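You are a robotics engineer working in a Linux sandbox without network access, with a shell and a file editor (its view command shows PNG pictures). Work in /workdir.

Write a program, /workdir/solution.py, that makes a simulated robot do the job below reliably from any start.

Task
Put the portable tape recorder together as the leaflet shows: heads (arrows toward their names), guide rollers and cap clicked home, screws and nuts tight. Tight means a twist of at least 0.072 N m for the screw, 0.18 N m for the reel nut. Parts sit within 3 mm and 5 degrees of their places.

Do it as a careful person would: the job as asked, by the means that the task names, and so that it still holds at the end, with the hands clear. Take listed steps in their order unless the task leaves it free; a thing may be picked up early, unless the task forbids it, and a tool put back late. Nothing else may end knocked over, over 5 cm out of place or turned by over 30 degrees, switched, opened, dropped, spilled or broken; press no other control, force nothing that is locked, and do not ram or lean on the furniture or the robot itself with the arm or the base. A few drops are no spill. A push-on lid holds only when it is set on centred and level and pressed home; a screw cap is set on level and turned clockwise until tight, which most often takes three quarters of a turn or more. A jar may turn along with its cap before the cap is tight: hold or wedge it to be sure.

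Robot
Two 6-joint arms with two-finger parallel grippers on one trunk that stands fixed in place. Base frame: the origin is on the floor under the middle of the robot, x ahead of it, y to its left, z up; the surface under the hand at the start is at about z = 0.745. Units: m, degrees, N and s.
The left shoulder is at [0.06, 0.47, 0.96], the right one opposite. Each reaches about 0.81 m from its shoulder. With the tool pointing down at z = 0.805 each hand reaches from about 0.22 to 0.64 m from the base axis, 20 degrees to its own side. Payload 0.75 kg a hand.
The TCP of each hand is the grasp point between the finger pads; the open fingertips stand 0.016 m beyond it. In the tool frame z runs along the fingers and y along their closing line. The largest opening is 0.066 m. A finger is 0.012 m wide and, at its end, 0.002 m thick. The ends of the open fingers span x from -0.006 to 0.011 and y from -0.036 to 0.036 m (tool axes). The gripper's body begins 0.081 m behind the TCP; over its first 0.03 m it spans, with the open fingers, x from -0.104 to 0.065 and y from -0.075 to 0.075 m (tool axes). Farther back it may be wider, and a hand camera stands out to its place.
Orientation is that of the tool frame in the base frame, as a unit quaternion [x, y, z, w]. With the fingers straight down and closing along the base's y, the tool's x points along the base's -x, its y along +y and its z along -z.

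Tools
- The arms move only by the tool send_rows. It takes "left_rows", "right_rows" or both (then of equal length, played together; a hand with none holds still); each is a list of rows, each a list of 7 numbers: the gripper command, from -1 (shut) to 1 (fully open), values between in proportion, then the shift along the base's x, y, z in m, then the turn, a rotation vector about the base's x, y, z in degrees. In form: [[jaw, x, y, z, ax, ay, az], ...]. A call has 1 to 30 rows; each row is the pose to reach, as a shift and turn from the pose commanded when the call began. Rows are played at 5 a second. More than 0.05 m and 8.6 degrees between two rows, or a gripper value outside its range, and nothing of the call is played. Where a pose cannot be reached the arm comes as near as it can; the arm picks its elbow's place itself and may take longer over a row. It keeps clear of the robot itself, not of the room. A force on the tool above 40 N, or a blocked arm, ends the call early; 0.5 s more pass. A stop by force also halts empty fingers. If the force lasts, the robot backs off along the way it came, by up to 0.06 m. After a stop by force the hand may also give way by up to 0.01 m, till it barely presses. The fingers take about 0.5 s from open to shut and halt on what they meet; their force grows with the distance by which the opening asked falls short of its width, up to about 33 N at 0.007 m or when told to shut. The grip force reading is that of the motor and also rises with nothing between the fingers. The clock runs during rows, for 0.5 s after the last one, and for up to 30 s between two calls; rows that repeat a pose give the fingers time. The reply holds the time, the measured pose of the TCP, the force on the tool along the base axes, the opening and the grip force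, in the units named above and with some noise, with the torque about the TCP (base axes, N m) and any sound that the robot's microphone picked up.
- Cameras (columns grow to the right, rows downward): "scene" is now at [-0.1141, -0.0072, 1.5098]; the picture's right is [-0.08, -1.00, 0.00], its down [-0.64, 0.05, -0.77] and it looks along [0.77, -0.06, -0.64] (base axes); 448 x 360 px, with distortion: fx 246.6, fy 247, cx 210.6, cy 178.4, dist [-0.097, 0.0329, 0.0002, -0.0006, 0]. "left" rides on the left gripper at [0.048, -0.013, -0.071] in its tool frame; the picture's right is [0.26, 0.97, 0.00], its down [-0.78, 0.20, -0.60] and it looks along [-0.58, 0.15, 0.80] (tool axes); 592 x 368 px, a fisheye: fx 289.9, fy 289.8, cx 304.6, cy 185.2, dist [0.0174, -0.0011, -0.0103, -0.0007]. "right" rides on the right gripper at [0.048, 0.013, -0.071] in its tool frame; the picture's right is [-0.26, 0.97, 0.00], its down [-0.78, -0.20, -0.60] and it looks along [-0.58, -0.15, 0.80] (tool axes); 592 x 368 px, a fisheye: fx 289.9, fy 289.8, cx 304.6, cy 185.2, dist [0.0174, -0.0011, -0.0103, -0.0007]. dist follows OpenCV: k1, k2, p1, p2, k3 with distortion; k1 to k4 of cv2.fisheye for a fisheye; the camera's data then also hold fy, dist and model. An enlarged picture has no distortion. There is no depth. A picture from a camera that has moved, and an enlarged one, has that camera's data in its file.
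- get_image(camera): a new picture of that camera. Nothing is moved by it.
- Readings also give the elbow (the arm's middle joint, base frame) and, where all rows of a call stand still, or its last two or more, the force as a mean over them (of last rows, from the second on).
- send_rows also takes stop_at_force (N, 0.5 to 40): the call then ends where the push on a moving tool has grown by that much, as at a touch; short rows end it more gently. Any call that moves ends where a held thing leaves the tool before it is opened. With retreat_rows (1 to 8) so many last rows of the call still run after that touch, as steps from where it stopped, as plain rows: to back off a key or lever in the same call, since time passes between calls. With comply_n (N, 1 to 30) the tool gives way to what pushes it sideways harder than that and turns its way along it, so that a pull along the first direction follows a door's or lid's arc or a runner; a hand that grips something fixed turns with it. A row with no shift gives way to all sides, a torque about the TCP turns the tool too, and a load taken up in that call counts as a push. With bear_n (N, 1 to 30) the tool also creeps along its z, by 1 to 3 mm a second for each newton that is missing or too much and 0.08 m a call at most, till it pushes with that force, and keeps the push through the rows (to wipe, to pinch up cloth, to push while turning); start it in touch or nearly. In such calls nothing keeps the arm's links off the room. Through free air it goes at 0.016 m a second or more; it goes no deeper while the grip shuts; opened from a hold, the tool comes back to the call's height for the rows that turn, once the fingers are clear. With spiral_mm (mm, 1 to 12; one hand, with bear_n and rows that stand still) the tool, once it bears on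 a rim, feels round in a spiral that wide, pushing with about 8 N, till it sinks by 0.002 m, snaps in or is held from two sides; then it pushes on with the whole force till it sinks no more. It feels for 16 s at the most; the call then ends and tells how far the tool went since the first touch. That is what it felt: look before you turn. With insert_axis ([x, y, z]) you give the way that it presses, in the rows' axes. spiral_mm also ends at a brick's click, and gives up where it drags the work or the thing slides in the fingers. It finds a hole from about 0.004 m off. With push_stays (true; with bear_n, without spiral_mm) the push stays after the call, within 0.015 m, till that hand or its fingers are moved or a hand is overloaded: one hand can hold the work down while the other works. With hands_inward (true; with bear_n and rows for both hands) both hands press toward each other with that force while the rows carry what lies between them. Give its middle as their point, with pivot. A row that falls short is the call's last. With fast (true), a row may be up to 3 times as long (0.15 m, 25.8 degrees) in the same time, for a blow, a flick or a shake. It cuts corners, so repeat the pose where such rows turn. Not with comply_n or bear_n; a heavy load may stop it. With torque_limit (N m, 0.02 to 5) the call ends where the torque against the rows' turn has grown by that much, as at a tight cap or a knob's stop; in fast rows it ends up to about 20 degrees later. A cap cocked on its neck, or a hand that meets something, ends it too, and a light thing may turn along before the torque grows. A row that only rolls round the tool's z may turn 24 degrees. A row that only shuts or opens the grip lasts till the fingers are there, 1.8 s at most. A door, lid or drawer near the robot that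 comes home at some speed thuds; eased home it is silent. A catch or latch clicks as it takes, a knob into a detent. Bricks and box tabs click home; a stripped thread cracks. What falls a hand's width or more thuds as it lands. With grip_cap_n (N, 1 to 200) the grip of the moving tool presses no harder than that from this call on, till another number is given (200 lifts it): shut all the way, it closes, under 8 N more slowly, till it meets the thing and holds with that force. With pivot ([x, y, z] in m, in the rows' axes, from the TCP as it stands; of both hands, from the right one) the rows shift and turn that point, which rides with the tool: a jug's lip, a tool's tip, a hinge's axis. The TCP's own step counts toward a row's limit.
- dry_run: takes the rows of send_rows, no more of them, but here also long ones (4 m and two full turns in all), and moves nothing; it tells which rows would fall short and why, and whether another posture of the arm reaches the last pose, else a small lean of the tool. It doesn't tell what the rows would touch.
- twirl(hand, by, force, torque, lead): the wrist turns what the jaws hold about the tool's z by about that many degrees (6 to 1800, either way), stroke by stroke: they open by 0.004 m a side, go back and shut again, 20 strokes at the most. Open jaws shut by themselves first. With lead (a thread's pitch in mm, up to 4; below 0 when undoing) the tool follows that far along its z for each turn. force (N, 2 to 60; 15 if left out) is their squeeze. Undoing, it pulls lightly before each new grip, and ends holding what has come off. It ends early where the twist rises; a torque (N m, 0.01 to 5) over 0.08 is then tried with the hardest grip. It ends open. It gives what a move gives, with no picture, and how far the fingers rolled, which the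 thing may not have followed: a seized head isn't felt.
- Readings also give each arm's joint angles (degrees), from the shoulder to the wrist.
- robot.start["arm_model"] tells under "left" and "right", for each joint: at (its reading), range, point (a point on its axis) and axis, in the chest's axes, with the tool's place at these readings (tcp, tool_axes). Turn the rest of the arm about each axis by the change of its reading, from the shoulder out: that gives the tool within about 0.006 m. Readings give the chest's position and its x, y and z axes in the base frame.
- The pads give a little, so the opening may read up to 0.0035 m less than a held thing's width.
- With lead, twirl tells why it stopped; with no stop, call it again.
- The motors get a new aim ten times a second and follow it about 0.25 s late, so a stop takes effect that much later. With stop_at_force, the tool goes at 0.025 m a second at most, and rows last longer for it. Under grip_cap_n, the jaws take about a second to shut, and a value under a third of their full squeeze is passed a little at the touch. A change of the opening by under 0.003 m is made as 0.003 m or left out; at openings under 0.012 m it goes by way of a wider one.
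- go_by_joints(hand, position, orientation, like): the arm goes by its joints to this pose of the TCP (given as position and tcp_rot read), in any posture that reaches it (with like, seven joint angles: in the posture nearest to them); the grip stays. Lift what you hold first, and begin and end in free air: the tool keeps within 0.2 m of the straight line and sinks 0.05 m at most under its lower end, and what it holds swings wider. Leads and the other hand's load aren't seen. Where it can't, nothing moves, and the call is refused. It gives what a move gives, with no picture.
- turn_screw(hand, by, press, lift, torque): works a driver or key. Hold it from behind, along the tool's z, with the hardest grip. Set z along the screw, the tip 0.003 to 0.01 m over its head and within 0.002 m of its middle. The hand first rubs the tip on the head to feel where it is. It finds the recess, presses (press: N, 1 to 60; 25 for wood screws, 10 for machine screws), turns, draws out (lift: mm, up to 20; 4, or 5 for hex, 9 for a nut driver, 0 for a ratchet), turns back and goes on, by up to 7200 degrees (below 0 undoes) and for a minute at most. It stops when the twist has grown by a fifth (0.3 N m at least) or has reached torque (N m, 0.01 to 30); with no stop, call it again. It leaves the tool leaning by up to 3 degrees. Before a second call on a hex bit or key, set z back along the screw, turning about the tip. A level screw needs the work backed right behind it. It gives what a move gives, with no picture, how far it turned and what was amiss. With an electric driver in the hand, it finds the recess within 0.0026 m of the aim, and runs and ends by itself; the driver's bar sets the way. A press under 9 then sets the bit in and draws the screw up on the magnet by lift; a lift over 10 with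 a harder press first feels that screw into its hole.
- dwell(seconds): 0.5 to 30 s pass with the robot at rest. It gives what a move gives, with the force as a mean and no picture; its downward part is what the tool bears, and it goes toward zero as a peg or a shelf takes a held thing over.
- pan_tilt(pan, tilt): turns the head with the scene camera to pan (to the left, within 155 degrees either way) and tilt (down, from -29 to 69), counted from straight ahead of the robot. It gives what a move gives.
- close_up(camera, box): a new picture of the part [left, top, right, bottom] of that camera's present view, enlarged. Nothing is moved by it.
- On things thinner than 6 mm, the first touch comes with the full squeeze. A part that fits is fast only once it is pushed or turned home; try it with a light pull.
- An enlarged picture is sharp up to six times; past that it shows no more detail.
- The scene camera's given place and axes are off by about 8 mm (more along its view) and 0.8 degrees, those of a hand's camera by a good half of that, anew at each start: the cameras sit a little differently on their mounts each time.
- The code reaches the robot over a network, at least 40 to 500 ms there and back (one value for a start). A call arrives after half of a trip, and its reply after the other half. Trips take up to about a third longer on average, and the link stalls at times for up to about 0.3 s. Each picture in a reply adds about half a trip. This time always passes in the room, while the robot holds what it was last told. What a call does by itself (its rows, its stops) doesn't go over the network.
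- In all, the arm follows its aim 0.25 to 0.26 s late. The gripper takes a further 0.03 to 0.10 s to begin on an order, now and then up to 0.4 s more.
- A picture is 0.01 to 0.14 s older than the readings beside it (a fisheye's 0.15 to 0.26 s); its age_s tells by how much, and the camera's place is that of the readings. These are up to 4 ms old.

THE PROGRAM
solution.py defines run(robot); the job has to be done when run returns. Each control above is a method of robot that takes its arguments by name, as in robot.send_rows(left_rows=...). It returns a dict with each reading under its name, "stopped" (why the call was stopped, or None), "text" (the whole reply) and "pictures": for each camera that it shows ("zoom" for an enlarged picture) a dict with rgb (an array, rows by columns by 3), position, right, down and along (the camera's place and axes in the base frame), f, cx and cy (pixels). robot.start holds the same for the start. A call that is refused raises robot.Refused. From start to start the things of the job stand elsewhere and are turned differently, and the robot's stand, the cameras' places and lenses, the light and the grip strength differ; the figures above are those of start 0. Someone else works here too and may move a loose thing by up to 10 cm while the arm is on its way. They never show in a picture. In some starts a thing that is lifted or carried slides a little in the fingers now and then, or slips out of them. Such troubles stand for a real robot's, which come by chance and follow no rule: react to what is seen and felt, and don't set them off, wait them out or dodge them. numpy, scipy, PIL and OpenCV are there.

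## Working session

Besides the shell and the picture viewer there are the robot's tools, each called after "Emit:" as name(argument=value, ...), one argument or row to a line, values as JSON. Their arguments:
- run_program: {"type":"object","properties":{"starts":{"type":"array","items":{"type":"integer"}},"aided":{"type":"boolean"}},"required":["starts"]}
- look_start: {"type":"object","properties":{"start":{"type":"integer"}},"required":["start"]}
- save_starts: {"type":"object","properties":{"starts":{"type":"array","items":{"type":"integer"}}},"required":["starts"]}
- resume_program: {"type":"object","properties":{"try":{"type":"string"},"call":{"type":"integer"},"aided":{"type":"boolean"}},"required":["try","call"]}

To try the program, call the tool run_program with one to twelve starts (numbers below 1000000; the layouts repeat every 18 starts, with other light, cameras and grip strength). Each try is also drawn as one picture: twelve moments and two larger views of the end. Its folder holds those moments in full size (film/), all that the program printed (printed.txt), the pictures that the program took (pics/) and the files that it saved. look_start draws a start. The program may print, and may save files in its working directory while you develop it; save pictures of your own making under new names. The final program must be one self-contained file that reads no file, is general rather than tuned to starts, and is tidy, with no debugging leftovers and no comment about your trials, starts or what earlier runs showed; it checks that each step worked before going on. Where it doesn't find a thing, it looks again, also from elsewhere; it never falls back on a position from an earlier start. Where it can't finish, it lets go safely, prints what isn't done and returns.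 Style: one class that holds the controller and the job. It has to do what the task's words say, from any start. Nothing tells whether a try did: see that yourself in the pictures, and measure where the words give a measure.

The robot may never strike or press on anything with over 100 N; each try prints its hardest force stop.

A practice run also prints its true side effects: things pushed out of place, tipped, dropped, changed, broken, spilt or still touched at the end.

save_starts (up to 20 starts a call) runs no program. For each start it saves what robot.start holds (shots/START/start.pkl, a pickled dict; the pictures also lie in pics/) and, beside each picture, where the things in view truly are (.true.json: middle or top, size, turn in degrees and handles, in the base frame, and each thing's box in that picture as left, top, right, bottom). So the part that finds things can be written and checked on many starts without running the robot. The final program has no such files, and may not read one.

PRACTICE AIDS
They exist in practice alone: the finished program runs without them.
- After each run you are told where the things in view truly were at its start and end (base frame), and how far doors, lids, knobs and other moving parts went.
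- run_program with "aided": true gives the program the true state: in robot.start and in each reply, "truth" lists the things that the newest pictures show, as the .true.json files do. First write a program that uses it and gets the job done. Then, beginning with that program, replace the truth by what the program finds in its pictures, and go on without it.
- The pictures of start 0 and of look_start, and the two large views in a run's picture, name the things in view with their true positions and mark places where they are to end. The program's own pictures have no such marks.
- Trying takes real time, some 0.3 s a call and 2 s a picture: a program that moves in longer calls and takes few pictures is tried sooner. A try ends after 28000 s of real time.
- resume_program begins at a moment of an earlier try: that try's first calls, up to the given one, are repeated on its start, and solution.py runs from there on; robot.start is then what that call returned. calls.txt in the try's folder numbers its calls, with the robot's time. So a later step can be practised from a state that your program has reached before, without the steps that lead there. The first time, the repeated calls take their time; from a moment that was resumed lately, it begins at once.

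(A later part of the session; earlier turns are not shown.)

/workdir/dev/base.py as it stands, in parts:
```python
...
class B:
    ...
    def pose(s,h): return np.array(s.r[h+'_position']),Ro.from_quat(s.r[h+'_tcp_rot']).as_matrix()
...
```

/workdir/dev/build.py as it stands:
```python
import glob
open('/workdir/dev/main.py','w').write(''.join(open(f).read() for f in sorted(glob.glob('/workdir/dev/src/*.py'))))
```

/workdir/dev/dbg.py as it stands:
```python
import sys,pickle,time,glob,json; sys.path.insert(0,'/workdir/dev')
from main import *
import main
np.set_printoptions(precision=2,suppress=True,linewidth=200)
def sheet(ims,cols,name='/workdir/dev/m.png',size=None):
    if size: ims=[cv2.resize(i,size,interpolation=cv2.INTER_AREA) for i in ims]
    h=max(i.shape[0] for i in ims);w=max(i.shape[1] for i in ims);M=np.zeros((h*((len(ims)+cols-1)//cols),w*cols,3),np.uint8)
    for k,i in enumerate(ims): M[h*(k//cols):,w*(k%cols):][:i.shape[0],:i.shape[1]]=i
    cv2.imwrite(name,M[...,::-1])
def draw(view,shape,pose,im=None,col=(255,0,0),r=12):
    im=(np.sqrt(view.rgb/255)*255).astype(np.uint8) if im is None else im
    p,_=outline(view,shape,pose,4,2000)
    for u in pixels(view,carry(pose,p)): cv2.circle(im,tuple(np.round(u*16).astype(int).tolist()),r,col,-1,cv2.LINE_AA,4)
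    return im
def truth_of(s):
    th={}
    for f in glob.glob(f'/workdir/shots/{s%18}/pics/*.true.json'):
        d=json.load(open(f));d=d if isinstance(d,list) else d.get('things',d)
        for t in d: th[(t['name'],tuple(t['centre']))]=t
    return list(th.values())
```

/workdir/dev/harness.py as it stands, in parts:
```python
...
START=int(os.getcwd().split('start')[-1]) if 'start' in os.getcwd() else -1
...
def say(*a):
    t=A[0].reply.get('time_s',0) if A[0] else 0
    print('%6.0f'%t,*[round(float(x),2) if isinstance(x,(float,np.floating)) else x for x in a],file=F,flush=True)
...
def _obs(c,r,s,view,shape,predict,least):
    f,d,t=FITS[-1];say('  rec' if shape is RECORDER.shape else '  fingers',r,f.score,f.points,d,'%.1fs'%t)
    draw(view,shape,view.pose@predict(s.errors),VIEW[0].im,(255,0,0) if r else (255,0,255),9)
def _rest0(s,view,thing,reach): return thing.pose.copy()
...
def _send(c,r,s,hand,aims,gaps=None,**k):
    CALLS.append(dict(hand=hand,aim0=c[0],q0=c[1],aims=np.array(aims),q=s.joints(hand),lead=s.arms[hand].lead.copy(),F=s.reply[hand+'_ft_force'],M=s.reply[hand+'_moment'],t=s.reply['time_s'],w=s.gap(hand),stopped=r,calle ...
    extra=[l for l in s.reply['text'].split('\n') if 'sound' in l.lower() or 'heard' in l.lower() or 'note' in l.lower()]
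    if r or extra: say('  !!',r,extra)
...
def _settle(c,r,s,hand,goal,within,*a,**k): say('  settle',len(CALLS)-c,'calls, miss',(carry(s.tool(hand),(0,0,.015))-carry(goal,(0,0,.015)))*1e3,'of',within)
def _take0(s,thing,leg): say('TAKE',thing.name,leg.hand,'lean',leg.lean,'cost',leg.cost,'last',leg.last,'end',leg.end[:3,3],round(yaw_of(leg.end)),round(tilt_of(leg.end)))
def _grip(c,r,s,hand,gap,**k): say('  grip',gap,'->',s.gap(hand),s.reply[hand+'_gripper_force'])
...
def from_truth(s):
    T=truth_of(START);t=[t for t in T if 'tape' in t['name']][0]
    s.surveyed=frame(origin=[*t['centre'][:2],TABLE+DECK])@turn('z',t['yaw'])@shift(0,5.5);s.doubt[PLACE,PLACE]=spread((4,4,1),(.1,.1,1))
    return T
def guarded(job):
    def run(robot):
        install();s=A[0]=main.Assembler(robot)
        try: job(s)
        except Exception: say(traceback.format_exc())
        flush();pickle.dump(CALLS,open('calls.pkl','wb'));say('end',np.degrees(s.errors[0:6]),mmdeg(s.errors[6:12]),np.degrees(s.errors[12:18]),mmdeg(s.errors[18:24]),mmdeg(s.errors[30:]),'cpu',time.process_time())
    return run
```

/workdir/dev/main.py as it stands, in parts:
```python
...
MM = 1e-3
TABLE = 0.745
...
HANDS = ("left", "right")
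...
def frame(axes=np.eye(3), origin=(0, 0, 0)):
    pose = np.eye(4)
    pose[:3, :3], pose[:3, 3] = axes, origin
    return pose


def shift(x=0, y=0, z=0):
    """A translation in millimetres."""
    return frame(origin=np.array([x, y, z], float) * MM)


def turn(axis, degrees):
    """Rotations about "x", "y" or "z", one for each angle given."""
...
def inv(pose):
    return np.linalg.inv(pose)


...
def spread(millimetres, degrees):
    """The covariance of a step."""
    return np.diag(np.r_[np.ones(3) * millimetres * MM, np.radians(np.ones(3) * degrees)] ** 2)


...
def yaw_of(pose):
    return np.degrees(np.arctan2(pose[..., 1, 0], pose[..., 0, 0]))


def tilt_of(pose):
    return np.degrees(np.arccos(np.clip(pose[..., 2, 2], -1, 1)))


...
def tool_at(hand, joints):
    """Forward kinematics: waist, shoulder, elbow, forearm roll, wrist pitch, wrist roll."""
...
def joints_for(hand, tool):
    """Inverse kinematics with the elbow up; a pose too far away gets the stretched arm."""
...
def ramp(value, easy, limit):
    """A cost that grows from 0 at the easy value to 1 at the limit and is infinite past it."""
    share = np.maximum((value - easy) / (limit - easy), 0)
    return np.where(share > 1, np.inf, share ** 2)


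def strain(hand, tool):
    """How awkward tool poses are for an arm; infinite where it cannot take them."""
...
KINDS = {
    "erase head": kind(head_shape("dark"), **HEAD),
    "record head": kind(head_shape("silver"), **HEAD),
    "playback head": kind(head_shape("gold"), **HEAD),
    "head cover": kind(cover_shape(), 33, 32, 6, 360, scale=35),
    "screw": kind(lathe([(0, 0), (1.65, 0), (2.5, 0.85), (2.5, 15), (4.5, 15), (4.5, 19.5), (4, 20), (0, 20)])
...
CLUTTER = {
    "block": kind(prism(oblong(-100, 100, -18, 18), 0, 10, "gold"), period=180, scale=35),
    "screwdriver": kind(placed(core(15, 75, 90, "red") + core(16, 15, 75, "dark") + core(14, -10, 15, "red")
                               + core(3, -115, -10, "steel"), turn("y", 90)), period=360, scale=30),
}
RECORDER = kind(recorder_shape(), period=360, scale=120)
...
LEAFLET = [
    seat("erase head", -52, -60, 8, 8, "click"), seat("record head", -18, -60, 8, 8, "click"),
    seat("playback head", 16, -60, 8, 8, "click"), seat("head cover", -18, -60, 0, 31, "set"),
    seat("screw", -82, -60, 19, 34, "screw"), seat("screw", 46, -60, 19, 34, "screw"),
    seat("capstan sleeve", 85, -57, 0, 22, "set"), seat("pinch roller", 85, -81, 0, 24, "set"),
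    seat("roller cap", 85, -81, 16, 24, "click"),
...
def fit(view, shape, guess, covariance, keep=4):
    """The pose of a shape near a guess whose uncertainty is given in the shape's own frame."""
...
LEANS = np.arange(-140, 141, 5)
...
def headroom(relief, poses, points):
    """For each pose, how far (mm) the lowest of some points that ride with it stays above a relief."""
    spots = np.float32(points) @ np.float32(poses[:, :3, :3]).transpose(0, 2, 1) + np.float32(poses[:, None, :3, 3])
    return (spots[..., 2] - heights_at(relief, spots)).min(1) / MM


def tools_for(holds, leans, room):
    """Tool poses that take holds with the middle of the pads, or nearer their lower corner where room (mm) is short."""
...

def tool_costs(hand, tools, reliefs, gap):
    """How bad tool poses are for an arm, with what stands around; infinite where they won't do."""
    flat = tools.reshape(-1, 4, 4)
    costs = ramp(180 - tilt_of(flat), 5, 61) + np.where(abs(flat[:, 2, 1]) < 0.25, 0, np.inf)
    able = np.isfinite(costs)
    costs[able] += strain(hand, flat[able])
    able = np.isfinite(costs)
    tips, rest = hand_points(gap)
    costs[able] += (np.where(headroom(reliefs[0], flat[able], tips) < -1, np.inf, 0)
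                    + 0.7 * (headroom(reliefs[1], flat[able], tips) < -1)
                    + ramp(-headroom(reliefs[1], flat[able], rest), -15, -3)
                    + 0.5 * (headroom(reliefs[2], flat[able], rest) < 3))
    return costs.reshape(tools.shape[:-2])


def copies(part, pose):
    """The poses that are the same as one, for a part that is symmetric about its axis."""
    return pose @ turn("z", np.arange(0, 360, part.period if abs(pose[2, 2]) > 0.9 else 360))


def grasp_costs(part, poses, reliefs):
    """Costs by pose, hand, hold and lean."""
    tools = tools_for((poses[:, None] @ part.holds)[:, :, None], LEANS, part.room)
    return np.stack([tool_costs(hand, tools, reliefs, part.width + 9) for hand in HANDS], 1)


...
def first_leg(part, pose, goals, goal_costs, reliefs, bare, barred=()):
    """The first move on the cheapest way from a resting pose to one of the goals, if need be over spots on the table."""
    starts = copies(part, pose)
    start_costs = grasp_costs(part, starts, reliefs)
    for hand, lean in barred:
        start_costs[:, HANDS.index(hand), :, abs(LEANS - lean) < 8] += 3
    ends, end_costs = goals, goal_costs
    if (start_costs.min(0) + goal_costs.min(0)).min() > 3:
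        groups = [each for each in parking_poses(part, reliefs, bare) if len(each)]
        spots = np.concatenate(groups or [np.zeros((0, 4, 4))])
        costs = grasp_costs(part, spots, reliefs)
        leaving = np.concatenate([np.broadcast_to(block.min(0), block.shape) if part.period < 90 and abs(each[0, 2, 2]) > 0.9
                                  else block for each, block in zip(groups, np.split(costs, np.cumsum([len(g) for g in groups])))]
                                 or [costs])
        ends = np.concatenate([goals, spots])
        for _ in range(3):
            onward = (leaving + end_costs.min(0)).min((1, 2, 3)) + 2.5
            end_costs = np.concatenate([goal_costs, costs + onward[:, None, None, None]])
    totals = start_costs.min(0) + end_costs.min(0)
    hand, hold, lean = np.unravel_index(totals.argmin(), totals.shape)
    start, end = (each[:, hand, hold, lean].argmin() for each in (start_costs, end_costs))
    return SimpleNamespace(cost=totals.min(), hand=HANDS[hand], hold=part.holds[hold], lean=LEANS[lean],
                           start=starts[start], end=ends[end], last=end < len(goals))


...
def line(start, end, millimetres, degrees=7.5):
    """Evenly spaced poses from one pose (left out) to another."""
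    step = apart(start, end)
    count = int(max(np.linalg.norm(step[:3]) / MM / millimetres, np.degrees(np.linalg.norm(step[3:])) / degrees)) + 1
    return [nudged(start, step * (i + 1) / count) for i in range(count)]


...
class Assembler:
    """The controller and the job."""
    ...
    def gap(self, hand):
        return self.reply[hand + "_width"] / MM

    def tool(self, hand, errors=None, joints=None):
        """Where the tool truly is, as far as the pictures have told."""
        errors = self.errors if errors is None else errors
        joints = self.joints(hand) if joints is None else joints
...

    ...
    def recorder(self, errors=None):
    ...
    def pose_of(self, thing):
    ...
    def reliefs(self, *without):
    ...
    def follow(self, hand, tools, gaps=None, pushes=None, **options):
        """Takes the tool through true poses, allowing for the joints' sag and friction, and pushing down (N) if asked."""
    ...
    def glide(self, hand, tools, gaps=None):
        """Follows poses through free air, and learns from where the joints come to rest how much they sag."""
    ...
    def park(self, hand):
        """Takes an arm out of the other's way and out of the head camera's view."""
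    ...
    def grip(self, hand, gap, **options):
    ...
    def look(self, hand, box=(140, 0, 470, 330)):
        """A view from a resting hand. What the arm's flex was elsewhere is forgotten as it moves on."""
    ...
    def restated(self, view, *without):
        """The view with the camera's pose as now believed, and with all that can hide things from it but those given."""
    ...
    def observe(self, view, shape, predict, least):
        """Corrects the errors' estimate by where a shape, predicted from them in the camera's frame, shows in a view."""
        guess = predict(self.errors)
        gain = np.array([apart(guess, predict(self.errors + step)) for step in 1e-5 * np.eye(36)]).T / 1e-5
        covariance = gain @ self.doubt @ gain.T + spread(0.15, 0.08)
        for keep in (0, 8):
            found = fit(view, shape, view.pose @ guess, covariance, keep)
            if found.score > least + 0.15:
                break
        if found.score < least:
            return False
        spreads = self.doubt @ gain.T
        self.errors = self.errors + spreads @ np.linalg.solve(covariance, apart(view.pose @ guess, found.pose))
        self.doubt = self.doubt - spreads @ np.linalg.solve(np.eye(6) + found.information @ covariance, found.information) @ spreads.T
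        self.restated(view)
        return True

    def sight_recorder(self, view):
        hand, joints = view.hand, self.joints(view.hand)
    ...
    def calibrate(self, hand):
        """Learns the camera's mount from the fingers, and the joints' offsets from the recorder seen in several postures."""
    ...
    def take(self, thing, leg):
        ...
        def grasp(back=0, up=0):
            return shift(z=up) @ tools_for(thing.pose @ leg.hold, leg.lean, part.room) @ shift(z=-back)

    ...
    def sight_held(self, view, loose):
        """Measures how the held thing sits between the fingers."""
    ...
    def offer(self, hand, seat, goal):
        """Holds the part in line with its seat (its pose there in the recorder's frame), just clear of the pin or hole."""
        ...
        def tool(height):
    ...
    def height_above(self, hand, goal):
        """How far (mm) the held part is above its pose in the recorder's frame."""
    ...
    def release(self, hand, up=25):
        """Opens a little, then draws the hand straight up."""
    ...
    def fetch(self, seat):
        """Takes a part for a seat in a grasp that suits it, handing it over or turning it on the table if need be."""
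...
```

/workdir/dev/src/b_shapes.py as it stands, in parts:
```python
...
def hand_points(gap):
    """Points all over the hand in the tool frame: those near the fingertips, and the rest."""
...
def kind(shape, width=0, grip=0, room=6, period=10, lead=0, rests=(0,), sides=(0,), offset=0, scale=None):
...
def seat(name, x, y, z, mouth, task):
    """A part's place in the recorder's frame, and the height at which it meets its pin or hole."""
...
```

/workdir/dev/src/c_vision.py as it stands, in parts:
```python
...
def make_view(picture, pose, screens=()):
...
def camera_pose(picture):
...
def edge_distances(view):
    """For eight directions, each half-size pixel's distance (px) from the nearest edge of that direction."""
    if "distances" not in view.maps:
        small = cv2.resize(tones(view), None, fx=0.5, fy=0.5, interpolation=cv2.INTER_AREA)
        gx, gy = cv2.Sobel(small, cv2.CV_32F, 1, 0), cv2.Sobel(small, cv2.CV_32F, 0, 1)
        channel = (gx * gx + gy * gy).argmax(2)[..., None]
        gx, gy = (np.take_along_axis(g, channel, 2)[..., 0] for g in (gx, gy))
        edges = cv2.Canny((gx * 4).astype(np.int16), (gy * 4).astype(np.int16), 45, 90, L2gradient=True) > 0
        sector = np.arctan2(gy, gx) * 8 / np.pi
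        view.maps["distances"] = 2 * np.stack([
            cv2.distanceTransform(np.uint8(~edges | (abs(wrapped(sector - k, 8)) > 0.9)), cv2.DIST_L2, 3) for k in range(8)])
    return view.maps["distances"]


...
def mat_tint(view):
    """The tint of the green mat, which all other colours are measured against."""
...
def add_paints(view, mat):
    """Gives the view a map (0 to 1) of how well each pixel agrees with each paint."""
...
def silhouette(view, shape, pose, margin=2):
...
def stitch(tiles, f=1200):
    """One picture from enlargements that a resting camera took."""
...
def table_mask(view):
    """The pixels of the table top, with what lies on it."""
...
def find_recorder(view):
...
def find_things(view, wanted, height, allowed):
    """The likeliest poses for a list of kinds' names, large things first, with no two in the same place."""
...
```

```bash
cd /workdir; cp solution.py dev/exp_old.py; cat >> dev/harness.py <<'E'
def truth_things(s,T):
    for t in T:
        if t['name'] in KINDS:
            k=KINDS[t['name']];rest=k.rests[0]
            s.things.append(SimpleNamespace(name=t['name'],kind=k,pose=frame(origin=[*t['centre'][:2],TABLE])@turn('z',t['yaw'])@rest,seat=None,level=TABLE))
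def quick_survey(s):
    "truth for parts, scene camera for clutter and nuts"
    T=from_truth(s);truth_things(s,T)
    for h in HANDS: s.park(h)
    s.bare[:130]=False;s.bare[:,:330]=False;s.bare[600:]=False;s.bare[:,1200:]=False
    L=f'/workdir/runs/009_start{START%18}/log.pkl'
    pic=stitch([l['pic'] for l in pickle.load(open(L,'rb')) if l['tag']=='tile'])
    v=make_view(pic,camera_pose(pic));add_paints(v,mat_tint(v));r=find_recorder(v);v.pose=s.surveyed@inv(r.pose)@v.pose
    found,_=find_things(v,['block','screwdriver','reel nut','reel nut'],TABLE,table_mask(v)&~silhouette(v,RECORDER.shape,s.surveyed))
    s.things=[t for t in s.things if t.name!='reel nut']
    for n,f in found: s.things.append(SimpleNamespace(name=n,kind={**KINDS,**CLUTTER}[n],pose=f.pose,seat=None,level=TABLE));say(n,f.pose[:3,3])
E
cat > dev/exp1.py <<'E'
from harness import *
def insert(s,seat,pushes):
    say('=====',seat.name)
    hand,goal=s.fetch(seat);tool,clear=s.offer(hand,seat,goal);thing=s.held
    def rep(tag): say(' ',tag,'off',((s.tool(hand)@thing.pose)[:3,3]-(s.recorder()@goal)[:3,3])*1e3,'tilt',tilt_of(s.tool(hand)@thing.pose),'F',s.reply[hand+'_ft_force'],'gap',s.gap(hand))
    low=8 if seat.task=='screw' else 0
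    for h in np.linspace(clear,low,5):
        s.follow(hand,line(s.tool(hand),tool(h),1.5));rep('to %.1f'%h)
    for p in pushes:
        h=s.height_above(hand,goal)
        s.follow(hand,[tool(max(h-.5,0))]*3,pushes=[p]*3);rep('push %d'%p)
    say(s.reply['text'])
    s.follow(hand,[tool(s.height_above(hand,goal))]*2);rep('eased')
    v=s.look(hand);s.sight_held(v,True);s.sight_recorder(v);rep('seen')
    s.release(hand);thing.pose=inv(s.recorder())@thing.pose;thing.seat=seat
    s.glide(hand,line(s.tool(hand),s.tool(hand)@shift(z=-25),20),[50])
    v=s.look(hand);s.sight_recorder(v);s.restated(v,thing);f=fit(v,thing.kind.shape,s.pose_of(thing),spread(2,3),3)
    draw(v,thing.kind.shape,f.pose,v.im,(0,255,0),9);say('  RESULT',f.score,(inv(s.recorder())@f.pose)[:3,3]*1e3,yaw_of(inv(s.recorder())@f.pose),tilt_of(f.pose))
def job(s):
    quick_survey(s)
    for h in HANDS: s.calibrate(h)
    for i in {0:[0,1],1:[6,7,8,9],2:[11,13,15],3:[3,4]}[START//18]:
        try: insert(s,LEAFLET[i],[5,10,15,20,25,30] if LEAFLET[i].task=='click' else [4])
        except Mishap as e:
            say('MISHAP',e);s.held=None
            for h in HANDS: s.grip(h,60)
run=guarded(job)
E
cat > solution.py <<'E'
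import sys
sys.path.insert(0,'/workdir/dev')
from exp1 import run
E
cat > dev/fake.py <<'E'
"""a kinematic stand-in for the robot: catches coding errors only"""
import os,sys
sys.path.insert(0,'/workdir/dev')
from dbg import *
class Fake:
    def __init__(s,n):
        s.start=pickle.load(open(f'/workdir/shots/{n%18}/start.pkl','rb'));s.r=dict(s.start,stopped=None,text='')
        s.p={h:frame(Rotation.from_quat(s.r[h+'_tcp_rot']).as_matrix(),s.r[h+'_position']) for h in HANDS}
    def set(s,h,p):
        s.p[h]=p;q=joints_for(h,p);p=tool_at(h,q);q=np.degrees(q);m=-1 if h=='left' else 1
        s.r=dict(s.r);s.r.update({h+'_position':p[:3,3],h+'_tcp_rot':Rotation.from_matrix(p[:3,:3]).as_quat(),h+'_joint angles':[m*q[0],q[1],0,q[2],m*q[3],q[4],m*q[5]]});return s.r
    def go_by_joints(s,hand,position,orientation): return s.set(hand,frame(Rotation.from_quat(orientation).as_matrix(),position))
    def send_rows(s,**k):
        for h in HANDS:
            if h+'_rows' in k:
                R=np.array([[0]*7]+k[h+'_rows']);assert len(R)<=31
                assert np.linalg.norm(np.diff(R[:,1:4],axis=0),axis=1).max()<=.05
                Q=Rotation.from_rotvec(R[:,4:],degrees=True);assert np.degrees((Q[1:]*Q[:-1].inv()).magnitude()).max()<=8.6
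                s.set(h,frame(Q[-1].as_matrix()@s.p[h][:3,:3],s.p[h][:3,3]+R[-1,1:4]));s.r[h+'_width']=(R[-1,0]+1)*.033 if R[-1,0]>-1 else s.width();s.r['time_s']+=.2*(len(R)-1)+.7
        return s.r
    def close_up(s,camera,box): return dict(pictures=dict(zoom=dict(rgb=np.random.randint(60,70,(592,592,3)).astype(np.uint8),f=442,cx=296,cy=350)))
E
mkdir -p /tmp/f_start5 && cd /tmp/f_start5 && cat > /tmp/tf.py <<'E'
import sys,os;sys.path.insert(0,'/workdir/dev')
from fake import *
import harness,exp1
main.Assembler.sight_resting=lambda s,v,t,r: True
main.Assembler.check_grip=lambda s: None
f=Fake(harness.START);f.width=lambda:.018
harness._rest=lambda *a:None
exp1.run(f)
E
time python3 /tmp/tf.py; grep -v "look\|settle" log.txt | head -50
```

```text
     0 block [0.3  0.21 0.75]
     0 screwdriver [ 0.29 -0.06  0.76]
     0 reel nut [0.4  0.23 0.74]
     0 reel nut [ 0.34 -0.31  0.74]
     7   fingers False 0.0 193 [-0.  0.  0.  0. -0. -0.] 0.2s
     7   rec False 0.0 441 [-0.4  1.4 -0.6  0.2  0.   0. ] 0.3s
    13   fingers False 0.0 193 [ 0.  0.  0. -0. -0. -0.] 0.2s
    13   rec False 0.0 379 [-0.4 -1.6 -1.  -0.1  0.4 -0.4] 0.2s
    19   fingers False 0.0 193 [ 0.  0.  0. -0. -0. -0.] 0.2s
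    19   rec False 0.0 462 [-0.4  0.7  0.4  0.1  0.   0. ] 0.3s
    31   fingers False 0.0 192 [-0. -0. -0.  0.  0. -0.] 0.2s
    31   rec False 0.0 396 [ 0.  -1.  -0.4  0.  -0.2  0.4] 0.2s
    38   fingers False 0.0 192 [-0. -0. -0.  0.  0.  0.] 0.2s
    38   rec False 0.0 391 [ 0.6 -1.  -0.7 -0.3 -0.1 -0.2] 0.2s
    44   fingers False 0.0 192 [ 0. -0. -0.  0.  0.  0.] 0.2s
    44   rec False 0.0 340 [-0.7 -0.7  0.4 -0.1  0.2 -0.1] 0.2s
    44 ===== erase head
    44 MISHAP there is no way to bring the erase head to its place
    44   grip 60 -> 60.0 0.1
    45   grip 60 -> 60.0 0.1
    45 ===== record head
    45 TAKE record head left lean -95 cost 3.84 last False end [0.46 0.28 0.75] 75 90
    68   grip 0 -> 18.0 0.1
    68 Traceback (most recent call last):
  File "/workdir/dev/harness.py", line 62, in run
    try: job(s)
         ~~~^^^
  File "/workdir/dev/exp1.py", line 23, in job
    try: insert(s,LEAFLET[i],[5,10,15,20,25,30] if LEAFLET[i].task=='click' else [4])
         ~~~~~~^^^^^^^^^^^^^^^^^^^^^^^^^^^^^^^^^^^^^^^^^^^^^^^^^^^^^^^^^^^^^^^^^^^^^^
  File "/workdir/dev/exp1.py", line 4, in insert
    hand,goal=s.fetch(seat);tool,clear=s.offer(hand,seat,goal);thing=s.held
              ~~~~~~~^^^^^^
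  File "/workdir/dev/main.py", line 1243, in fetch
    if self.take(thing, leg):
       ~~~~~~~~~^^^^^^^^^^^^
  File "/workdir/dev/harness.py", line 17, in g
    r=f(*a,**k)
  File "/workdir/dev/main.py", line 1165, in take
    self.check_grip(hand)
    ~~~~~~~~~~~~~~~^^^^^^
TypeError: <lambda>() takes 1 positional argument but 2 were given

    68 end [0. 0. 0. 0. 0. 0.] [0. 0. 0. 0. 0. 0.] [0. 0. 0. 0. 0. 0.] [0. 0. 0. 0. 0. 0.] [0. 0. 0. 0. 0. 0.] cpu 22.45/workdir/dev/main.py:550: RuntimeWarning: overflow encountered in multiply
  view.maps["distances"] = 2 * np.stack([

real	0m22.166s
user	0m21.784s
sys	0m0.720s
```

```bash
cd /workdir; wc -l dev/src/* dev/main.py; python3 - <<'E'
import sys;sys.path.insert(0,'/workdir/dev')
from dbg import *
L=pickle.load(open('runs/009_start5/log.pkl','rb'));pic=stitch([l['pic'] for l in L if l['tag']=='tile'])
a=pic['rgb'][100:,200:1500]
b=cv2.imread('shots/14/pics/000_left.png')[...,::-1] if glob.glob('shots/14/pics/000_left.png') else a
print(glob.glob('shots/14/pics/*'))
sheet([a,cv2.resize(b[:160,60:330],None,fx=2.5,fy=2.5,interpolation=cv2.INTER_CUBIC)],1)
E
```

```text
   158 dev/src/a_geom.py
   249 dev/src/b_shapes.py
   366 dev/src/c_vision.py
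   113 dev/src/d_plan.py
   361 dev/src/e_robot.py
  1247 dev/main.py
  2494 total
['shots/14/pics/000_scene.png', 'shots/14/pics/000_left.json', 'shots/14/pics/000_left.png', 'shots/14/pics/000_scene.json', 'shots/14/pics/000_scene.true.json', 'shots/14/pics/000_right.true.json', 'shots/14/pics/000_right.png', 'shots/14/pics/000_left.true.json', 'shots/14/pics/000_right.json']
```

View /workdir/dev/m.png

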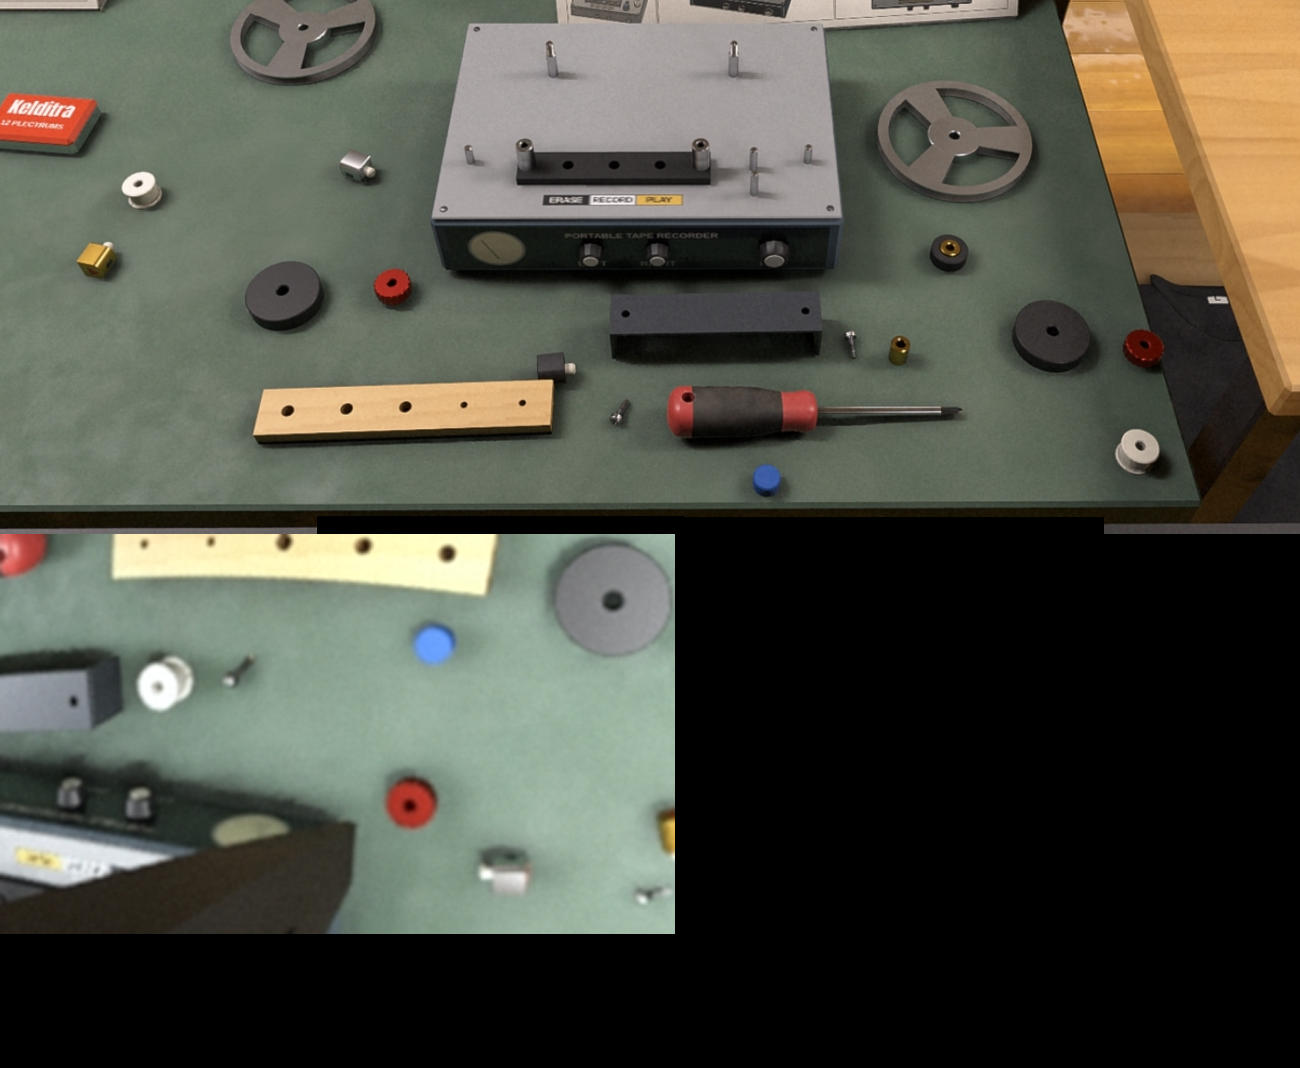

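```bash
cd /workdir; cat > dev/sub.py <<'E'
"""usage: from sub import sub; sub('e_robot', old, new)"""
import glob,os
def sub(name,old,new,count=1):
    p=glob.glob(f'/workdir/dev/src/{name}*.py')[0] if '/' not in name else name
    s=open(p).read();assert s.count(old)>=1,('missing',old[:70]);assert count!=1 or s.count(old)==1,('many',old[:70])
    open(p,'w').write(s.replace(old,new))
def cut(name,start,end,new):
    p=glob.glob(f'/workdir/dev/src/{name}*.py')[0] if '/' not in name else name
    s=open(p).read();a=s.index(start);b=s.index(end,a+1) if end else len(s);open(p,'w').write(s[:a]+new+s[b:])
def build(): os.system('python3 /workdir/dev/build.py')
E
cd dev; python3 - <<'E'
from sub import *
cut('d_plan','def tool_costs','def copies','''def rise_for(tools, relief, gap):
    """How far (mm) tool poses must be raised for the fingertips to clear a relief."""
    return np.maximum(-headroom(relief, tools, hand_points(gap)[0]), 0)


def tool_costs(hand, tools, reliefs, gap, give=1):
    """How bad tool poses are for an arm, if they may be raised by `give` mm over what stands around; infinite if unfit."""
    flat = tools.reshape(-1, 4, 4)
    costs = ramp(180 - tilt_of(flat), 5, 61) + np.where(abs(flat[:, 2, 1]) < 0.25, 0, np.inf)
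    able = np.isfinite(costs)
    costs[able] += strain(hand, flat[able])
    able = np.isfinite(costs)
    flat, body = flat[able], hand_points(gap)[1]
    needed, wished = (rise_for(flat, relief, gap) for relief in reliefs[:2])
    costs[able] += (np.where(needed > give, np.inf, 0.15 * needed) + 0.1 * wished.clip(max=8)
                    + ramp(-headroom(reliefs[1], flat, body) - wished.clip(max=give), -15, -3)
                    + 0.5 * (headroom(reliefs[2], flat, body) < 3))
    return costs.reshape(tools.shape[:-2])


''')
sub('d_plan','def grasp_costs(part, poses, reliefs):','def grasp_costs(part, poses, reliefs, give=1):')
sub('d_plan','part.width + 9) for hand','part.width + 9, give) for hand')
sub('d_plan','start_costs = grasp_costs(part, starts, reliefs)','give = max(2 * pose[2, 3] / MM + 2 * (pose[:3, :3] @ part.middle)[2] / MM - 2 * TABLE / MM, 0) * 0.5 - 1\n    give = min(give, 9)\n    start_costs = grasp_costs(part, starts, reliefs, give)')
sub('d_plan','''    return SimpleNamespace(cost=totals.min(),''','''    rise = rise_for(tools_for(starts[start] @ part.holds[hold], LEANS[[lean]], part.room), reliefs[1], part.width + 9)[0]
    return SimpleNamespace(cost=totals.min(), rise=min(rise, give),''')
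sub('e_robot','shift(z=up) @ tools_for','shift(z=up + leg.rise) @ tools_for')
sub('c_vision','cv2.DIST_L2, 3) for k in range(8)])','cv2.DIST_L2, 3).clip(max=999)\n            for k in range(8)])')
sub('/workdir/dev/harness.py',"'cost',leg.cost,","'cost',leg.cost,'rise',leg.rise,")
build()
E
cd /tmp/f_start5; sed -i 's/check_grip=lambda s:/check_grip=lambda s,h:/' /tmp/tf.py; time python3 /tmp/tf.py; grep "TAKE\|MISH\|Error\|File\|==" log.txt | head -30; for n in 23 41 59; do mkdir -p /tmp/f_start$n; cd /tmp/f_start$n; python3 /tmp/tf.py;  grep "TAKE\|MISH\|Error\|File\|==" log.txt; done
```

```text
    44 ===== erase head
    44 MISHAP there is no way to bring the erase head to its place
    45 ===== record head
    45 TAKE record head left lean -95 cost 3.84 rise 0.0 last False end [0.46 0.28 0.75] 75 90
    83 TAKE record head left lean -45 cost 1.33 rise 0.0 last True end [0.46 0.07 0.82] -90 0
    44 ===== capstan sleeve
    44 TAKE capstan sleeve right lean 15 cost 0.09 rise 0.0 last True end [ 0.46 -0.04  0.81] 30 0
    90 ===== pinch roller
    90 TAKE pinch roller right lean 10 cost 0.02 rise 0.0 last True end [ 0.44 -0.04  0.81] 40 0
   141 ===== roller cap
   141 TAKE roller cap right lean 10 cost 0.02 rise 0.0 last True end [ 0.44 -0.04  0.83] 50 0
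   190 ===== guide roller
   190 TAKE guide roller left lean -5 cost 0.0 rise 0.0 last True end [0.47 0.18 0.81] -90 0
    44 ===== reel table
    44 TAKE reel table left lean 20 cost 0.29 rise 0.0 last True end [0.56 0.12 0.81] -50 0
   101 ===== empty reel
   101 TAKE empty reel left lean 15 cost 0.09 rise 0.0 last True end [0.56 0.12 0.83] 20 0
   146 ===== reel nut
   146 TAKE reel nut left lean 20 cost 0.28 rise 0.0 last True end [0.56 0.12 0.84] 170 0
    44 ===== head cover
    44 TAKE head cover left lean 5 cost 0.19 rise 0.0 last True end [0.46 0.07 0.81] -90 0
   101 ===== screw
   101 TAKE screw left lean 80 cost 3.43 rise 0.0 last False end [0.45 0.29 0.75] 45 81
   139 TAKE screw left lean 40 cost 0.93 rise 0.0 last True end [0.46 0.13 0.83] -80 0
real	0m31.073s
user	0m30.539s
sys	0m0.868s
```

Emit:
run_program(
  starts=[5,23,41,59],
  aided=true,
)

```text
start 5: the program ran to its end; ended at 31 s after 5 calls; force stops 0; side effects: none; picture: runs/010_start5/film.png
truly, at the start (base frame, m): portable tape recorder middle [0.515, 0.05, 0.798], turned -90.0 degrees; head cover middle [0.36, -0.007, 0.762], turned -89.0 degrees; reel table middle [0.393, 0.313, 0.752], turned 175.0 degrees; empty reel middle [0.682, 0.363, 0.75], turned -66.0 degrees; reel table middle [0.356, -0.251, 0.752], turned 171.0 degrees; empty reel middle [0.549, -0.207, 0.75], turned 145.0 degrees; capstan sleeve middle [0.342, -0.138, 0.755], turned 36.0 degrees; pinch roller middle [0.43, -0.186, 0.753], turned 171.0 degrees; erase head middle [0.328, 0.106, 0.754], turned -154.0 degrees; record head middle [0.515, 0.281, 0.754], turned 165.0 degrees; playback head middle [0.427, 0.46, 0.754], turned -93.0 degrees; screw middle [0.351, -0.105,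 0.748], turned -116.0 degrees; screw middle [0.298, 0.059, 0.748], turned -85.0 degrees; guide roller middle [0.493, 0.45, 0.754], turned 150.0 degrees; guide roller middle [0.263, -0.291, 0.754], turned -76.0 degrees; roller cap middle [0.245, -0.04, 0.751], turned 43.0 degrees
truly, at the end (base frame, m): portable tape recorder middle [0.515, 0.05, 0.798], turned -90.0 degrees; head cover middle [0.36, -0.007, 0.762], turned -89.0 degrees; reel table middle [0.393, 0.313, 0.752], turned 175.0 degrees; empty reel middle [0.682, 0.363, 0.75], turned -66.0 degrees; reel table middle [0.356, -0.251, 0.752], turned 171.0 degrees; empty reel middle [0.549, -0.207, 0.75], turned 145.0 degrees; capstan sleeve middle [0.342, -0.138, 0.755], turned 36.0 degrees; pinch roller middle [0.43, -0.186, 0.753], turned 171.0 degrees; erase head middle [0.328, 0.106, 0.754], turned -154.0 degrees; record head middle [0.515, 0.281, 0.754], turned 165.0 degrees; playback head middle [0.427, 0.46, 0.754], turned -93.0 degrees; screw middle [0.351, -0.105, 0.748], turned -116.0 degrees; screw middle [0.298, 0.059, 0.748], turned -85.0 degrees; guide roller middle [0.493, 0.45, 0.754], turned 150.0 degrees; guide roller middle [0.263, -0.291, 0.754], turned -76.0 degrees; roller cap middle [0.245, -0.04, 0.751], turned 43.0 degrees

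start 23: the program ran to its end; ended at 30 s after 5 calls; force stops 0; side effects: none; picture: runs/010_start23/film.png
truly, at the start (base frame, m): portable tape recorder middle [0.515, 0.05, 0.798], turned -90.0 degrees; head cover middle [0.36, -0.007, 0.762], turned -89.0 degrees; reel table middle [0.393, 0.313, 0.752], turned 175.0 degrees; empty reel middle [0.682, 0.363, 0.75], turned -66.0 degrees; reel table middle [0.356, -0.251, 0.752], turned 171.0 degrees; empty reel middle [0.549, -0.207, 0.75], turned 145.0 degrees; capstan sleeve middle [0.342, -0.138, 0.755], turned 36.0 degrees; pinch roller middle [0.43, -0.186, 0.753], turned 171.0 degrees; erase head middle [0.328, 0.106, 0.754], turned -154.0 degrees; record head middle [0.515, 0.281, 0.754], turned 165.0 degrees; playback head middle [0.427, 0.46, 0.754], turned -93.0 degrees; screw middle [0.351, -0.105, 0.748], turned -116.0 degrees; screw middle [0.298, 0.059, 0.748], turned -85.0 degrees; guide roller middle [0.493, 0.45, 0.754], turned 150.0 degrees; guide roller middle [0.263, -0.291, 0.754], turned -76.0 degrees; roller cap middle [0.245, -0.04, 0.751], turned 43.0 degrees
truly, at the end (base frame, m): portable tape recorder middle [0.515, 0.05, 0.798], turned -90.0 degrees; head cover middle [0.36, -0.007, 0.762], turned -89.0 degrees; reel table middle [0.393, 0.313, 0.752], turned 175.0 degrees; empty reel middle [0.682, 0.363, 0.75], turned -66.0 degrees; reel table middle [0.356, -0.251, 0.752], turned 171.0 degrees; empty reel middle [0.549, -0.207, 0.75], turned 145.0 degrees; capstan sleeve middle [0.342, -0.138, 0.755], turned 36.0 degrees; pinch roller middle [0.43, -0.186, 0.753], turned 171.0 degrees; erase head middle [0.328, 0.106, 0.754], turned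 -154.0 degrees; record head middle [0.515, 0.281, 0.754], turned 165.0 degrees; playback head middle [0.427, 0.46, 0.754], turned -93.0 degrees; screw middle [0.351, -0.105, 0.748], turned -116.0 degrees; screw middle [0.298, 0.059, 0.748], turned -85.0 degrees; guide roller middle [0.493, 0.45, 0.754], turned 150.0 degrees; guide roller middle [0.263, -0.291, 0.754], turned -76.0 degrees; roller cap middle [0.245, -0.04, 0.751], turned 43.0 degrees

start 41: the program ran to its end; ended at 30 s after 5 calls; force stops 0; side effects: none; picture: runs/010_start41/film.png
truly, at the start (base frame, m): portable tape recorder middle [0.515, 0.05, 0.798], turned -90.0 degrees; head cover middle [0.36, -0.007, 0.762], turned -89.0 degrees; reel table middle [0.393, 0.313, 0.752], turned 175.0 degrees; empty reel middle [0.682, 0.363, 0.75], turned -66.0 degrees; reel table middle [0.356, -0.251, 0.752], turned 171.0 degrees; empty reel middle [0.549, -0.207, 0.75], turned 145.0 degrees; capstan sleeve middle [0.342, -0.138, 0.755], turned 36.0 degrees; pinch roller middle [0.43, -0.186, 0.753], turned 171.0 degrees; erase head middle [0.328, 0.106, 0.754], turned -154.0 degrees; record head middle [0.515, 0.281, 0.754], turned 165.0 degrees; playback head middle [0.427, 0.46, 0.754], turned -93.0 degrees; screw middle [0.351, -0.105, 0.748], turned -116.0 degrees; screw middle [0.298, 0.059, 0.748], turned -85.0 degrees; guide roller middle [0.493, 0.45, 0.754], turned 150.0 degrees; guide roller middle [0.263, -0.291, 0.754], turned -76.0 degrees; roller cap middle [0.245, -0.04, 0.751], turned 43.0 degrees
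truly, at the end (base frame, m): portable tape recorder middle [0.515, 0.05, 0.798], turned -90.0 degrees; head cover middle [0.36, -0.007, 0.762], turned -89.0 degrees; reel table middle [0.393, 0.313, 0.752], turned 175.0 degrees; empty reel middle [0.682, 0.363, 0.75], turned -66.0 degrees; reel table middle [0.356, -0.251, 0.752], turned 171.0 degrees; empty reel middle [0.549, -0.207, 0.75], turned 145.0 degrees; capstan sleeve middle [0.342, -0.138, 0.755], turned 36.0 degrees; pinch roller middle [0.43, -0.186, 0.753], turned 171.0 degrees; erase head middle [0.328, 0.106, 0.754], turned -154.0 degrees; record head middle [0.515, 0.281, 0.754], turned 165.0 degrees; playback head middle [0.427, 0.46, 0.754], turned -93.0 degrees; screw middle [0.351, -0.105, 0.748], turned -116.0 degrees; screw middle [0.298, 0.059, 0.748], turned -85.0 degrees; guide roller middle [0.493, 0.45, 0.754], turned 150.0 degrees; guide roller middle [0.263, -0.291, 0.754], turned -76.0 degrees; roller cap middle [0.245, -0.04, 0.751], turned 43.0 degrees

start 59: the program ran to its end; ended at 29 s after 5 calls; force stops 0; side effects: none; picture: runs/010_start59/film.png
truly, at the start (base frame, m): portable tape recorder middle [0.515, 0.05, 0.798], turned -90.0 degrees; head cover middle [0.36, -0.007, 0.762], turned -89.0 degrees; reel table middle [0.393, 0.313, 0.752], turned 175.0 degrees; empty reel middle [0.682, 0.363, 0.75], turned -66.0 degrees; reel table middle [0.356, -0.251, 0.752], turned 171.0 degrees; empty reel middle [0.549, -0.207, 0.75], turned 145.0 degrees; capstan sleeve middle [0.342, -0.138, 0.755], turned 36.0 degrees; pinch roller middle [0.43, -0.186, 0.753], turned 171.0 degrees; erase head middle [0.328, 0.106, 0.754], turned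 -154.0 degrees; record head middle [0.515, 0.281, 0.754], turned 165.0 degrees; playback head middle [0.427, 0.46, 0.754], turned -93.0 degrees; screw middle [0.351, -0.105, 0.748], turned -116.0 degrees; screw middle [0.298, 0.059, 0.748], turned -85.0 degrees; guide roller middle [0.493, 0.45, 0.754], turned 150.0 degrees; guide roller middle [0.263, -0.291, 0.754], turned -76.0 degrees; roller cap middle [0.245, -0.04, 0.751], turned 43.0 degrees
truly, at the end (base frame, m): portable tape recorder middle [0.515, 0.05, 0.798], turned -90.0 degrees; head cover middle [0.36, -0.007, 0.762], turned -89.0 degrees; reel table middle [0.393, 0.313, 0.752], turned 175.0 degrees; empty reel middle [0.682, 0.363, 0.75], turned -66.0 degrees; reel table middle [0.356, -0.251, 0.752], turned 171.0 degrees; empty reel middle [0.549, -0.207, 0.75], turned 145.0 degrees; capstan sleeve middle [0.342, -0.138, 0.755], turned 36.0 degrees; pinch roller middle [0.43, -0.186, 0.753], turned 171.0 degrees; erase head middle [0.328, 0.106, 0.754], turned -154.0 degrees; record head middle [0.515, 0.281, 0.754], turned 165.0 degrees; playback head middle [0.427, 0.46, 0.754], turned -93.0 degrees; screw middle [0.351, -0.105, 0.748], turned -116.0 degrees; screw middle [0.298, 0.059, 0.748], turned -85.0 degrees; guide roller middle [0.493, 0.45, 0.754], turned 150.0 degrees; guide roller middle [0.263, -0.291, 0.754], turned -76.0 degrees; roller cap middle [0.245, -0.04, 0.751], turned 43.0 degrees
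```

```bash
cd /workdir; tail -22 runs/010_start5/log.txt | cut -c1-220; cat runs/010_start5/calls.txt | cut -c1-200
```

```text
    try: job(s)
         ~~~^^^
  File "/workdir/dev/exp1.py", line 21, in job
    for h in HANDS: s.calibrate(h)
                    ~~~~~~~~~~~^^^
  File "/workdir/dev/main.py", line 1134, in calibrate
    self.sight_fingers(view)
    ~~~~~~~~~~~~~~~~~~^^^^^^
  File "/workdir/dev/main.py", line 1120, in sight_fingers
    return self.observe(dark, fingers_shape(self.gap(view.hand)), lambda errors: inv(self.mount(view.hand, errors)), 0.45)
           ~~~~~~~~~~~~^^^^^^^^^^^^^^^^^^^^^^^^^^^^^^^^^^^^^^^^^^^^^^^^^^^^^^^^^^^^^^^^^^^^^^^^^^^^^^^^^^^^^^^^^^^^^^^^^^^
  File "/workdir/dev/harness.py", line 17, in g
    r=f(*a,**k)
  File "/workdir/dev/main.py", line 1108, in observe
    self.restated(view)
    ~~~~~~~~~~~~~^^^^^^
  File "/workdir/dev/main.py", line 1083, in restated
    tool = self.tool(view.hand)
                     ^^^^^^^^^
AttributeError: 'types.SimpleNamespace' object has no attribute 'hand'

    30 end [-0. -0. -0. -0. -0. -0.] [ 2.3 -2.   6.7  0.1  0.1  0.1] [-0. -0. -0. -0. -0. -0.] [-0. -0. -0. -0. -0. -0.] [-0. -0. -0. -0. -0. -0.] cpu 18.43
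1 2.9 s go_by_joints
2 6.0 s go_by_joints
3 29.4 s send_rows
4 30.3 s send_rows
5 30.6 s close_up
```

```bash
cd /workdir/dev; python3 - <<'E'
from sub import *
sub('e_robot','''        self.restated(view)
        return True

    def sight_recorder''','''        return True

    def sight_recorder''')
sub('/workdir/dev/exp1.py',"{0:[0,1],1:[6,7,8,9],2:[11,13,15],3:[3,4]}[START//18]","{0:[1,2,3,4],1:[6,7,8,9,11,13,15]}[START//18]")
sub('/workdir/dev/harness.py',"draw(view,shape,view.pose@predict(s.errors),","draw(view,shape,view.pose@predict(s.errors),")
build()
E
cat > /tmp/tf.py <<'E'
import sys,os;sys.path.insert(0,'/workdir/dev')
from fake import *
import harness,importlib
exp=importlib.import_module(sys.argv[1])
real=harness._fit
harness._fit=lambda v,s,g,c,k=4: SimpleNamespace(pose=g,score=.9,information=np.eye(6)*1e6,points=100) if hasattr(v,'hand') or v.size[0]==592 else real(v,s,g,c,k)
rf=main.find
def find(v,t,p,*a):
    if not hasattr(v,'hand'): return rf(v,t,p,*a)
    th=min(harness.A[0].things,key=lambda x:np.linalg.norm(x.pose[:2,3]-p[:2]));return main.fit(v,t.shape,th.pose,None)
main.find=find
main.Assembler.check_grip=lambda s,h: None
f=Fake(harness.START);f.width=lambda:.018
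exp.run(f)
E
for n in 5 23; do cd /tmp/f_start$n; python3 /tmp/tf.py exp1;  grep "MISH\|Error\|File\|==" log.txt; done
```

```text
    44 ===== record head
   129 ===== playback head
   189 ===== head cover
   247 ===== screw
    44 ===== capstan sleeve
    90 ===== pinch roller
   141 ===== roller cap
   190 ===== guide roller
   250 ===== reel table
   291 ===== empty reel
   336 ===== reel nut
```

Emit:
run_program(
  starts=[5,23],
  aided=true,
)

```text
start 5: the program ran to its end; ended at 361 s after 222 calls; force stops 0; side effects: none; picture: runs/011_start5/film.png
truly, at the start (base frame, m): portable tape recorder middle [0.515, 0.05, 0.798], turned -90.0 degrees; head cover middle [0.36, -0.007, 0.762], turned -89.0 degrees; reel table middle [0.393, 0.313, 0.752], turned 175.0 degrees; empty reel middle [0.682, 0.363, 0.75], turned -66.0 degrees; reel table middle [0.356, -0.251, 0.752], turned 171.0 degrees; empty reel middle [0.549, -0.207, 0.75], turned 145.0 degrees; capstan sleeve middle [0.342, -0.138, 0.755], turned 36.0 degrees; pinch roller middle [0.43, -0.186, 0.753], turned 171.0 degrees; erase head middle [0.328, 0.106, 0.754], turned -154.0 degrees; record head middle [0.515, 0.281, 0.754], turned 165.0 degrees; playback head middle [0.427, 0.46, 0.754], turned -93.0 degrees; screw middle [0.351, -0.105, 0.748], turned -116.0 degrees; screw middle [0.298, 0.059, 0.748], turned -85.0 degrees; guide roller middle [0.493, 0.45, 0.754], turned 150.0 degrees; guide roller middle [0.263, -0.291, 0.754], turned -76.0 degrees; roller cap middle [0.245, -0.04, 0.751], turned 43.0 degrees
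truly, at the end (base frame, m): portable tape recorder middle [0.515, 0.05, 0.798], turned -90.0 degrees; head cover middle [0.459, 0.02, 0.836], turned 91.0 degrees; reel table middle [0.393, 0.313, 0.752], turned 175.0 degrees; empty reel middle [0.682, 0.363, 0.75], turned -66.0 degrees; reel table middle [0.356, -0.251, 0.752], turned 171.0 degrees; empty reel middle [0.549, -0.207, 0.75], turned 145.0 degrees; capstan sleeve middle [0.342, -0.138, 0.755], turned 36.0 degrees; pinch roller middle [0.43, -0.186, 0.753], turned 171.0 degrees; erase head middle [0.328, 0.106, 0.754], turned -154.0 degrees; record head middle [0.46, 0.068, 0.829], turned -151.0 degrees; playback head middle [0.46, 0.034, 0.829], turned -170.0 degrees; screw middle [0.351, -0.105, 0.748], turned -116.0 degrees; screw middle [0.298, 0.059, 0.748], turned -85.0 degrees; guide roller middle [0.493, 0.45, 0.754], turned 150.0 degrees; guide roller middle [0.263, -0.291, 0.754], turned -76.0 degrees; roller cap middle [0.245, -0.04, 0.751], turned 43.0 degrees

start 23: the program ran to its end; ended at 451 s after 348 calls; force stops 1, the hardest at 42 N; side effects: none; picture: runs/011_start23/film.png
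truly, at the start (base frame, m): portable tape recorder middle [0.515, 0.05, 0.798], turned -90.0 degrees; head cover middle [0.36, -0.007, 0.762], turned -89.0 degrees; reel table middle [0.393, 0.313, 0.752], turned 175.0 degrees; empty reel middle [0.682, 0.363, 0.75], turned -66.0 degrees; reel table middle [0.356, -0.251, 0.752], turned 171.0 degrees; empty reel middle [0.549, -0.207, 0.75], turned 145.0 degrees; capstan sleeve middle [0.342, -0.138, 0.755], turned 36.0 degrees; pinch roller middle [0.43, -0.186, 0.753], turned 171.0 degrees; erase head middle [0.328, 0.106, 0.754], turned -154.0 degrees; record head middle [0.515, 0.281, 0.754], turned 165.0 degrees; playback head middle [0.427, 0.46, 0.754], turned -93.0 degrees; screw middle [0.351, -0.105, 0.748], turned -116.0 degrees; screw middle [0.298, 0.059, 0.748], turned -85.0 degrees; guide roller middle [0.493, 0.45, 0.754], turned 150.0 degrees; guide roller middle [0.263, -0.291, 0.754], turned -76.0 degrees; roller cap middle [0.245, -0.04, 0.751], turned 43.0 degrees
truly, at the end (base frame, m): portable tape recorder middle [0.514, 0.05, 0.798], turned -90.0 degrees; head cover middle [0.36, -0.007, 0.762], turned -89.0 degrees; reel table middle [0.562, 0.122, 0.822], turned -105.0 degrees; empty reel middle [0.562, 0.122, 0.834], turned -100.0 degrees; reel table middle [0.356, -0.251, 0.752], turned 171.0 degrees; empty reel middle [0.549, -0.207, 0.75], turned 145.0 degrees; capstan sleeve middle [0.451, -0.054, 0.821], turned -31.0 degrees; pinch roller middle [0.431, -0.186, 0.753], turned 169.0 degrees; erase head middle [0.328, 0.106, 0.754], turned -154.0 degrees; record head middle [0.515, 0.281, 0.754], turned 165.0 degrees; playback head middle [0.427, 0.46, 0.754], turned -93.0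 degrees; screw middle [0.351, -0.105, 0.748], turned -116.0 degrees; screw middle [0.298, 0.059, 0.748], turned -85.0 degrees; guide roller middle [0.47, 0.176, 0.825], turned 114.0 degrees; guide roller middle [0.263, -0.291, 0.754], turned -76.0 degrees; roller cap middle [0.439, -0.035, 0.839], turned 45.0 degrees
```

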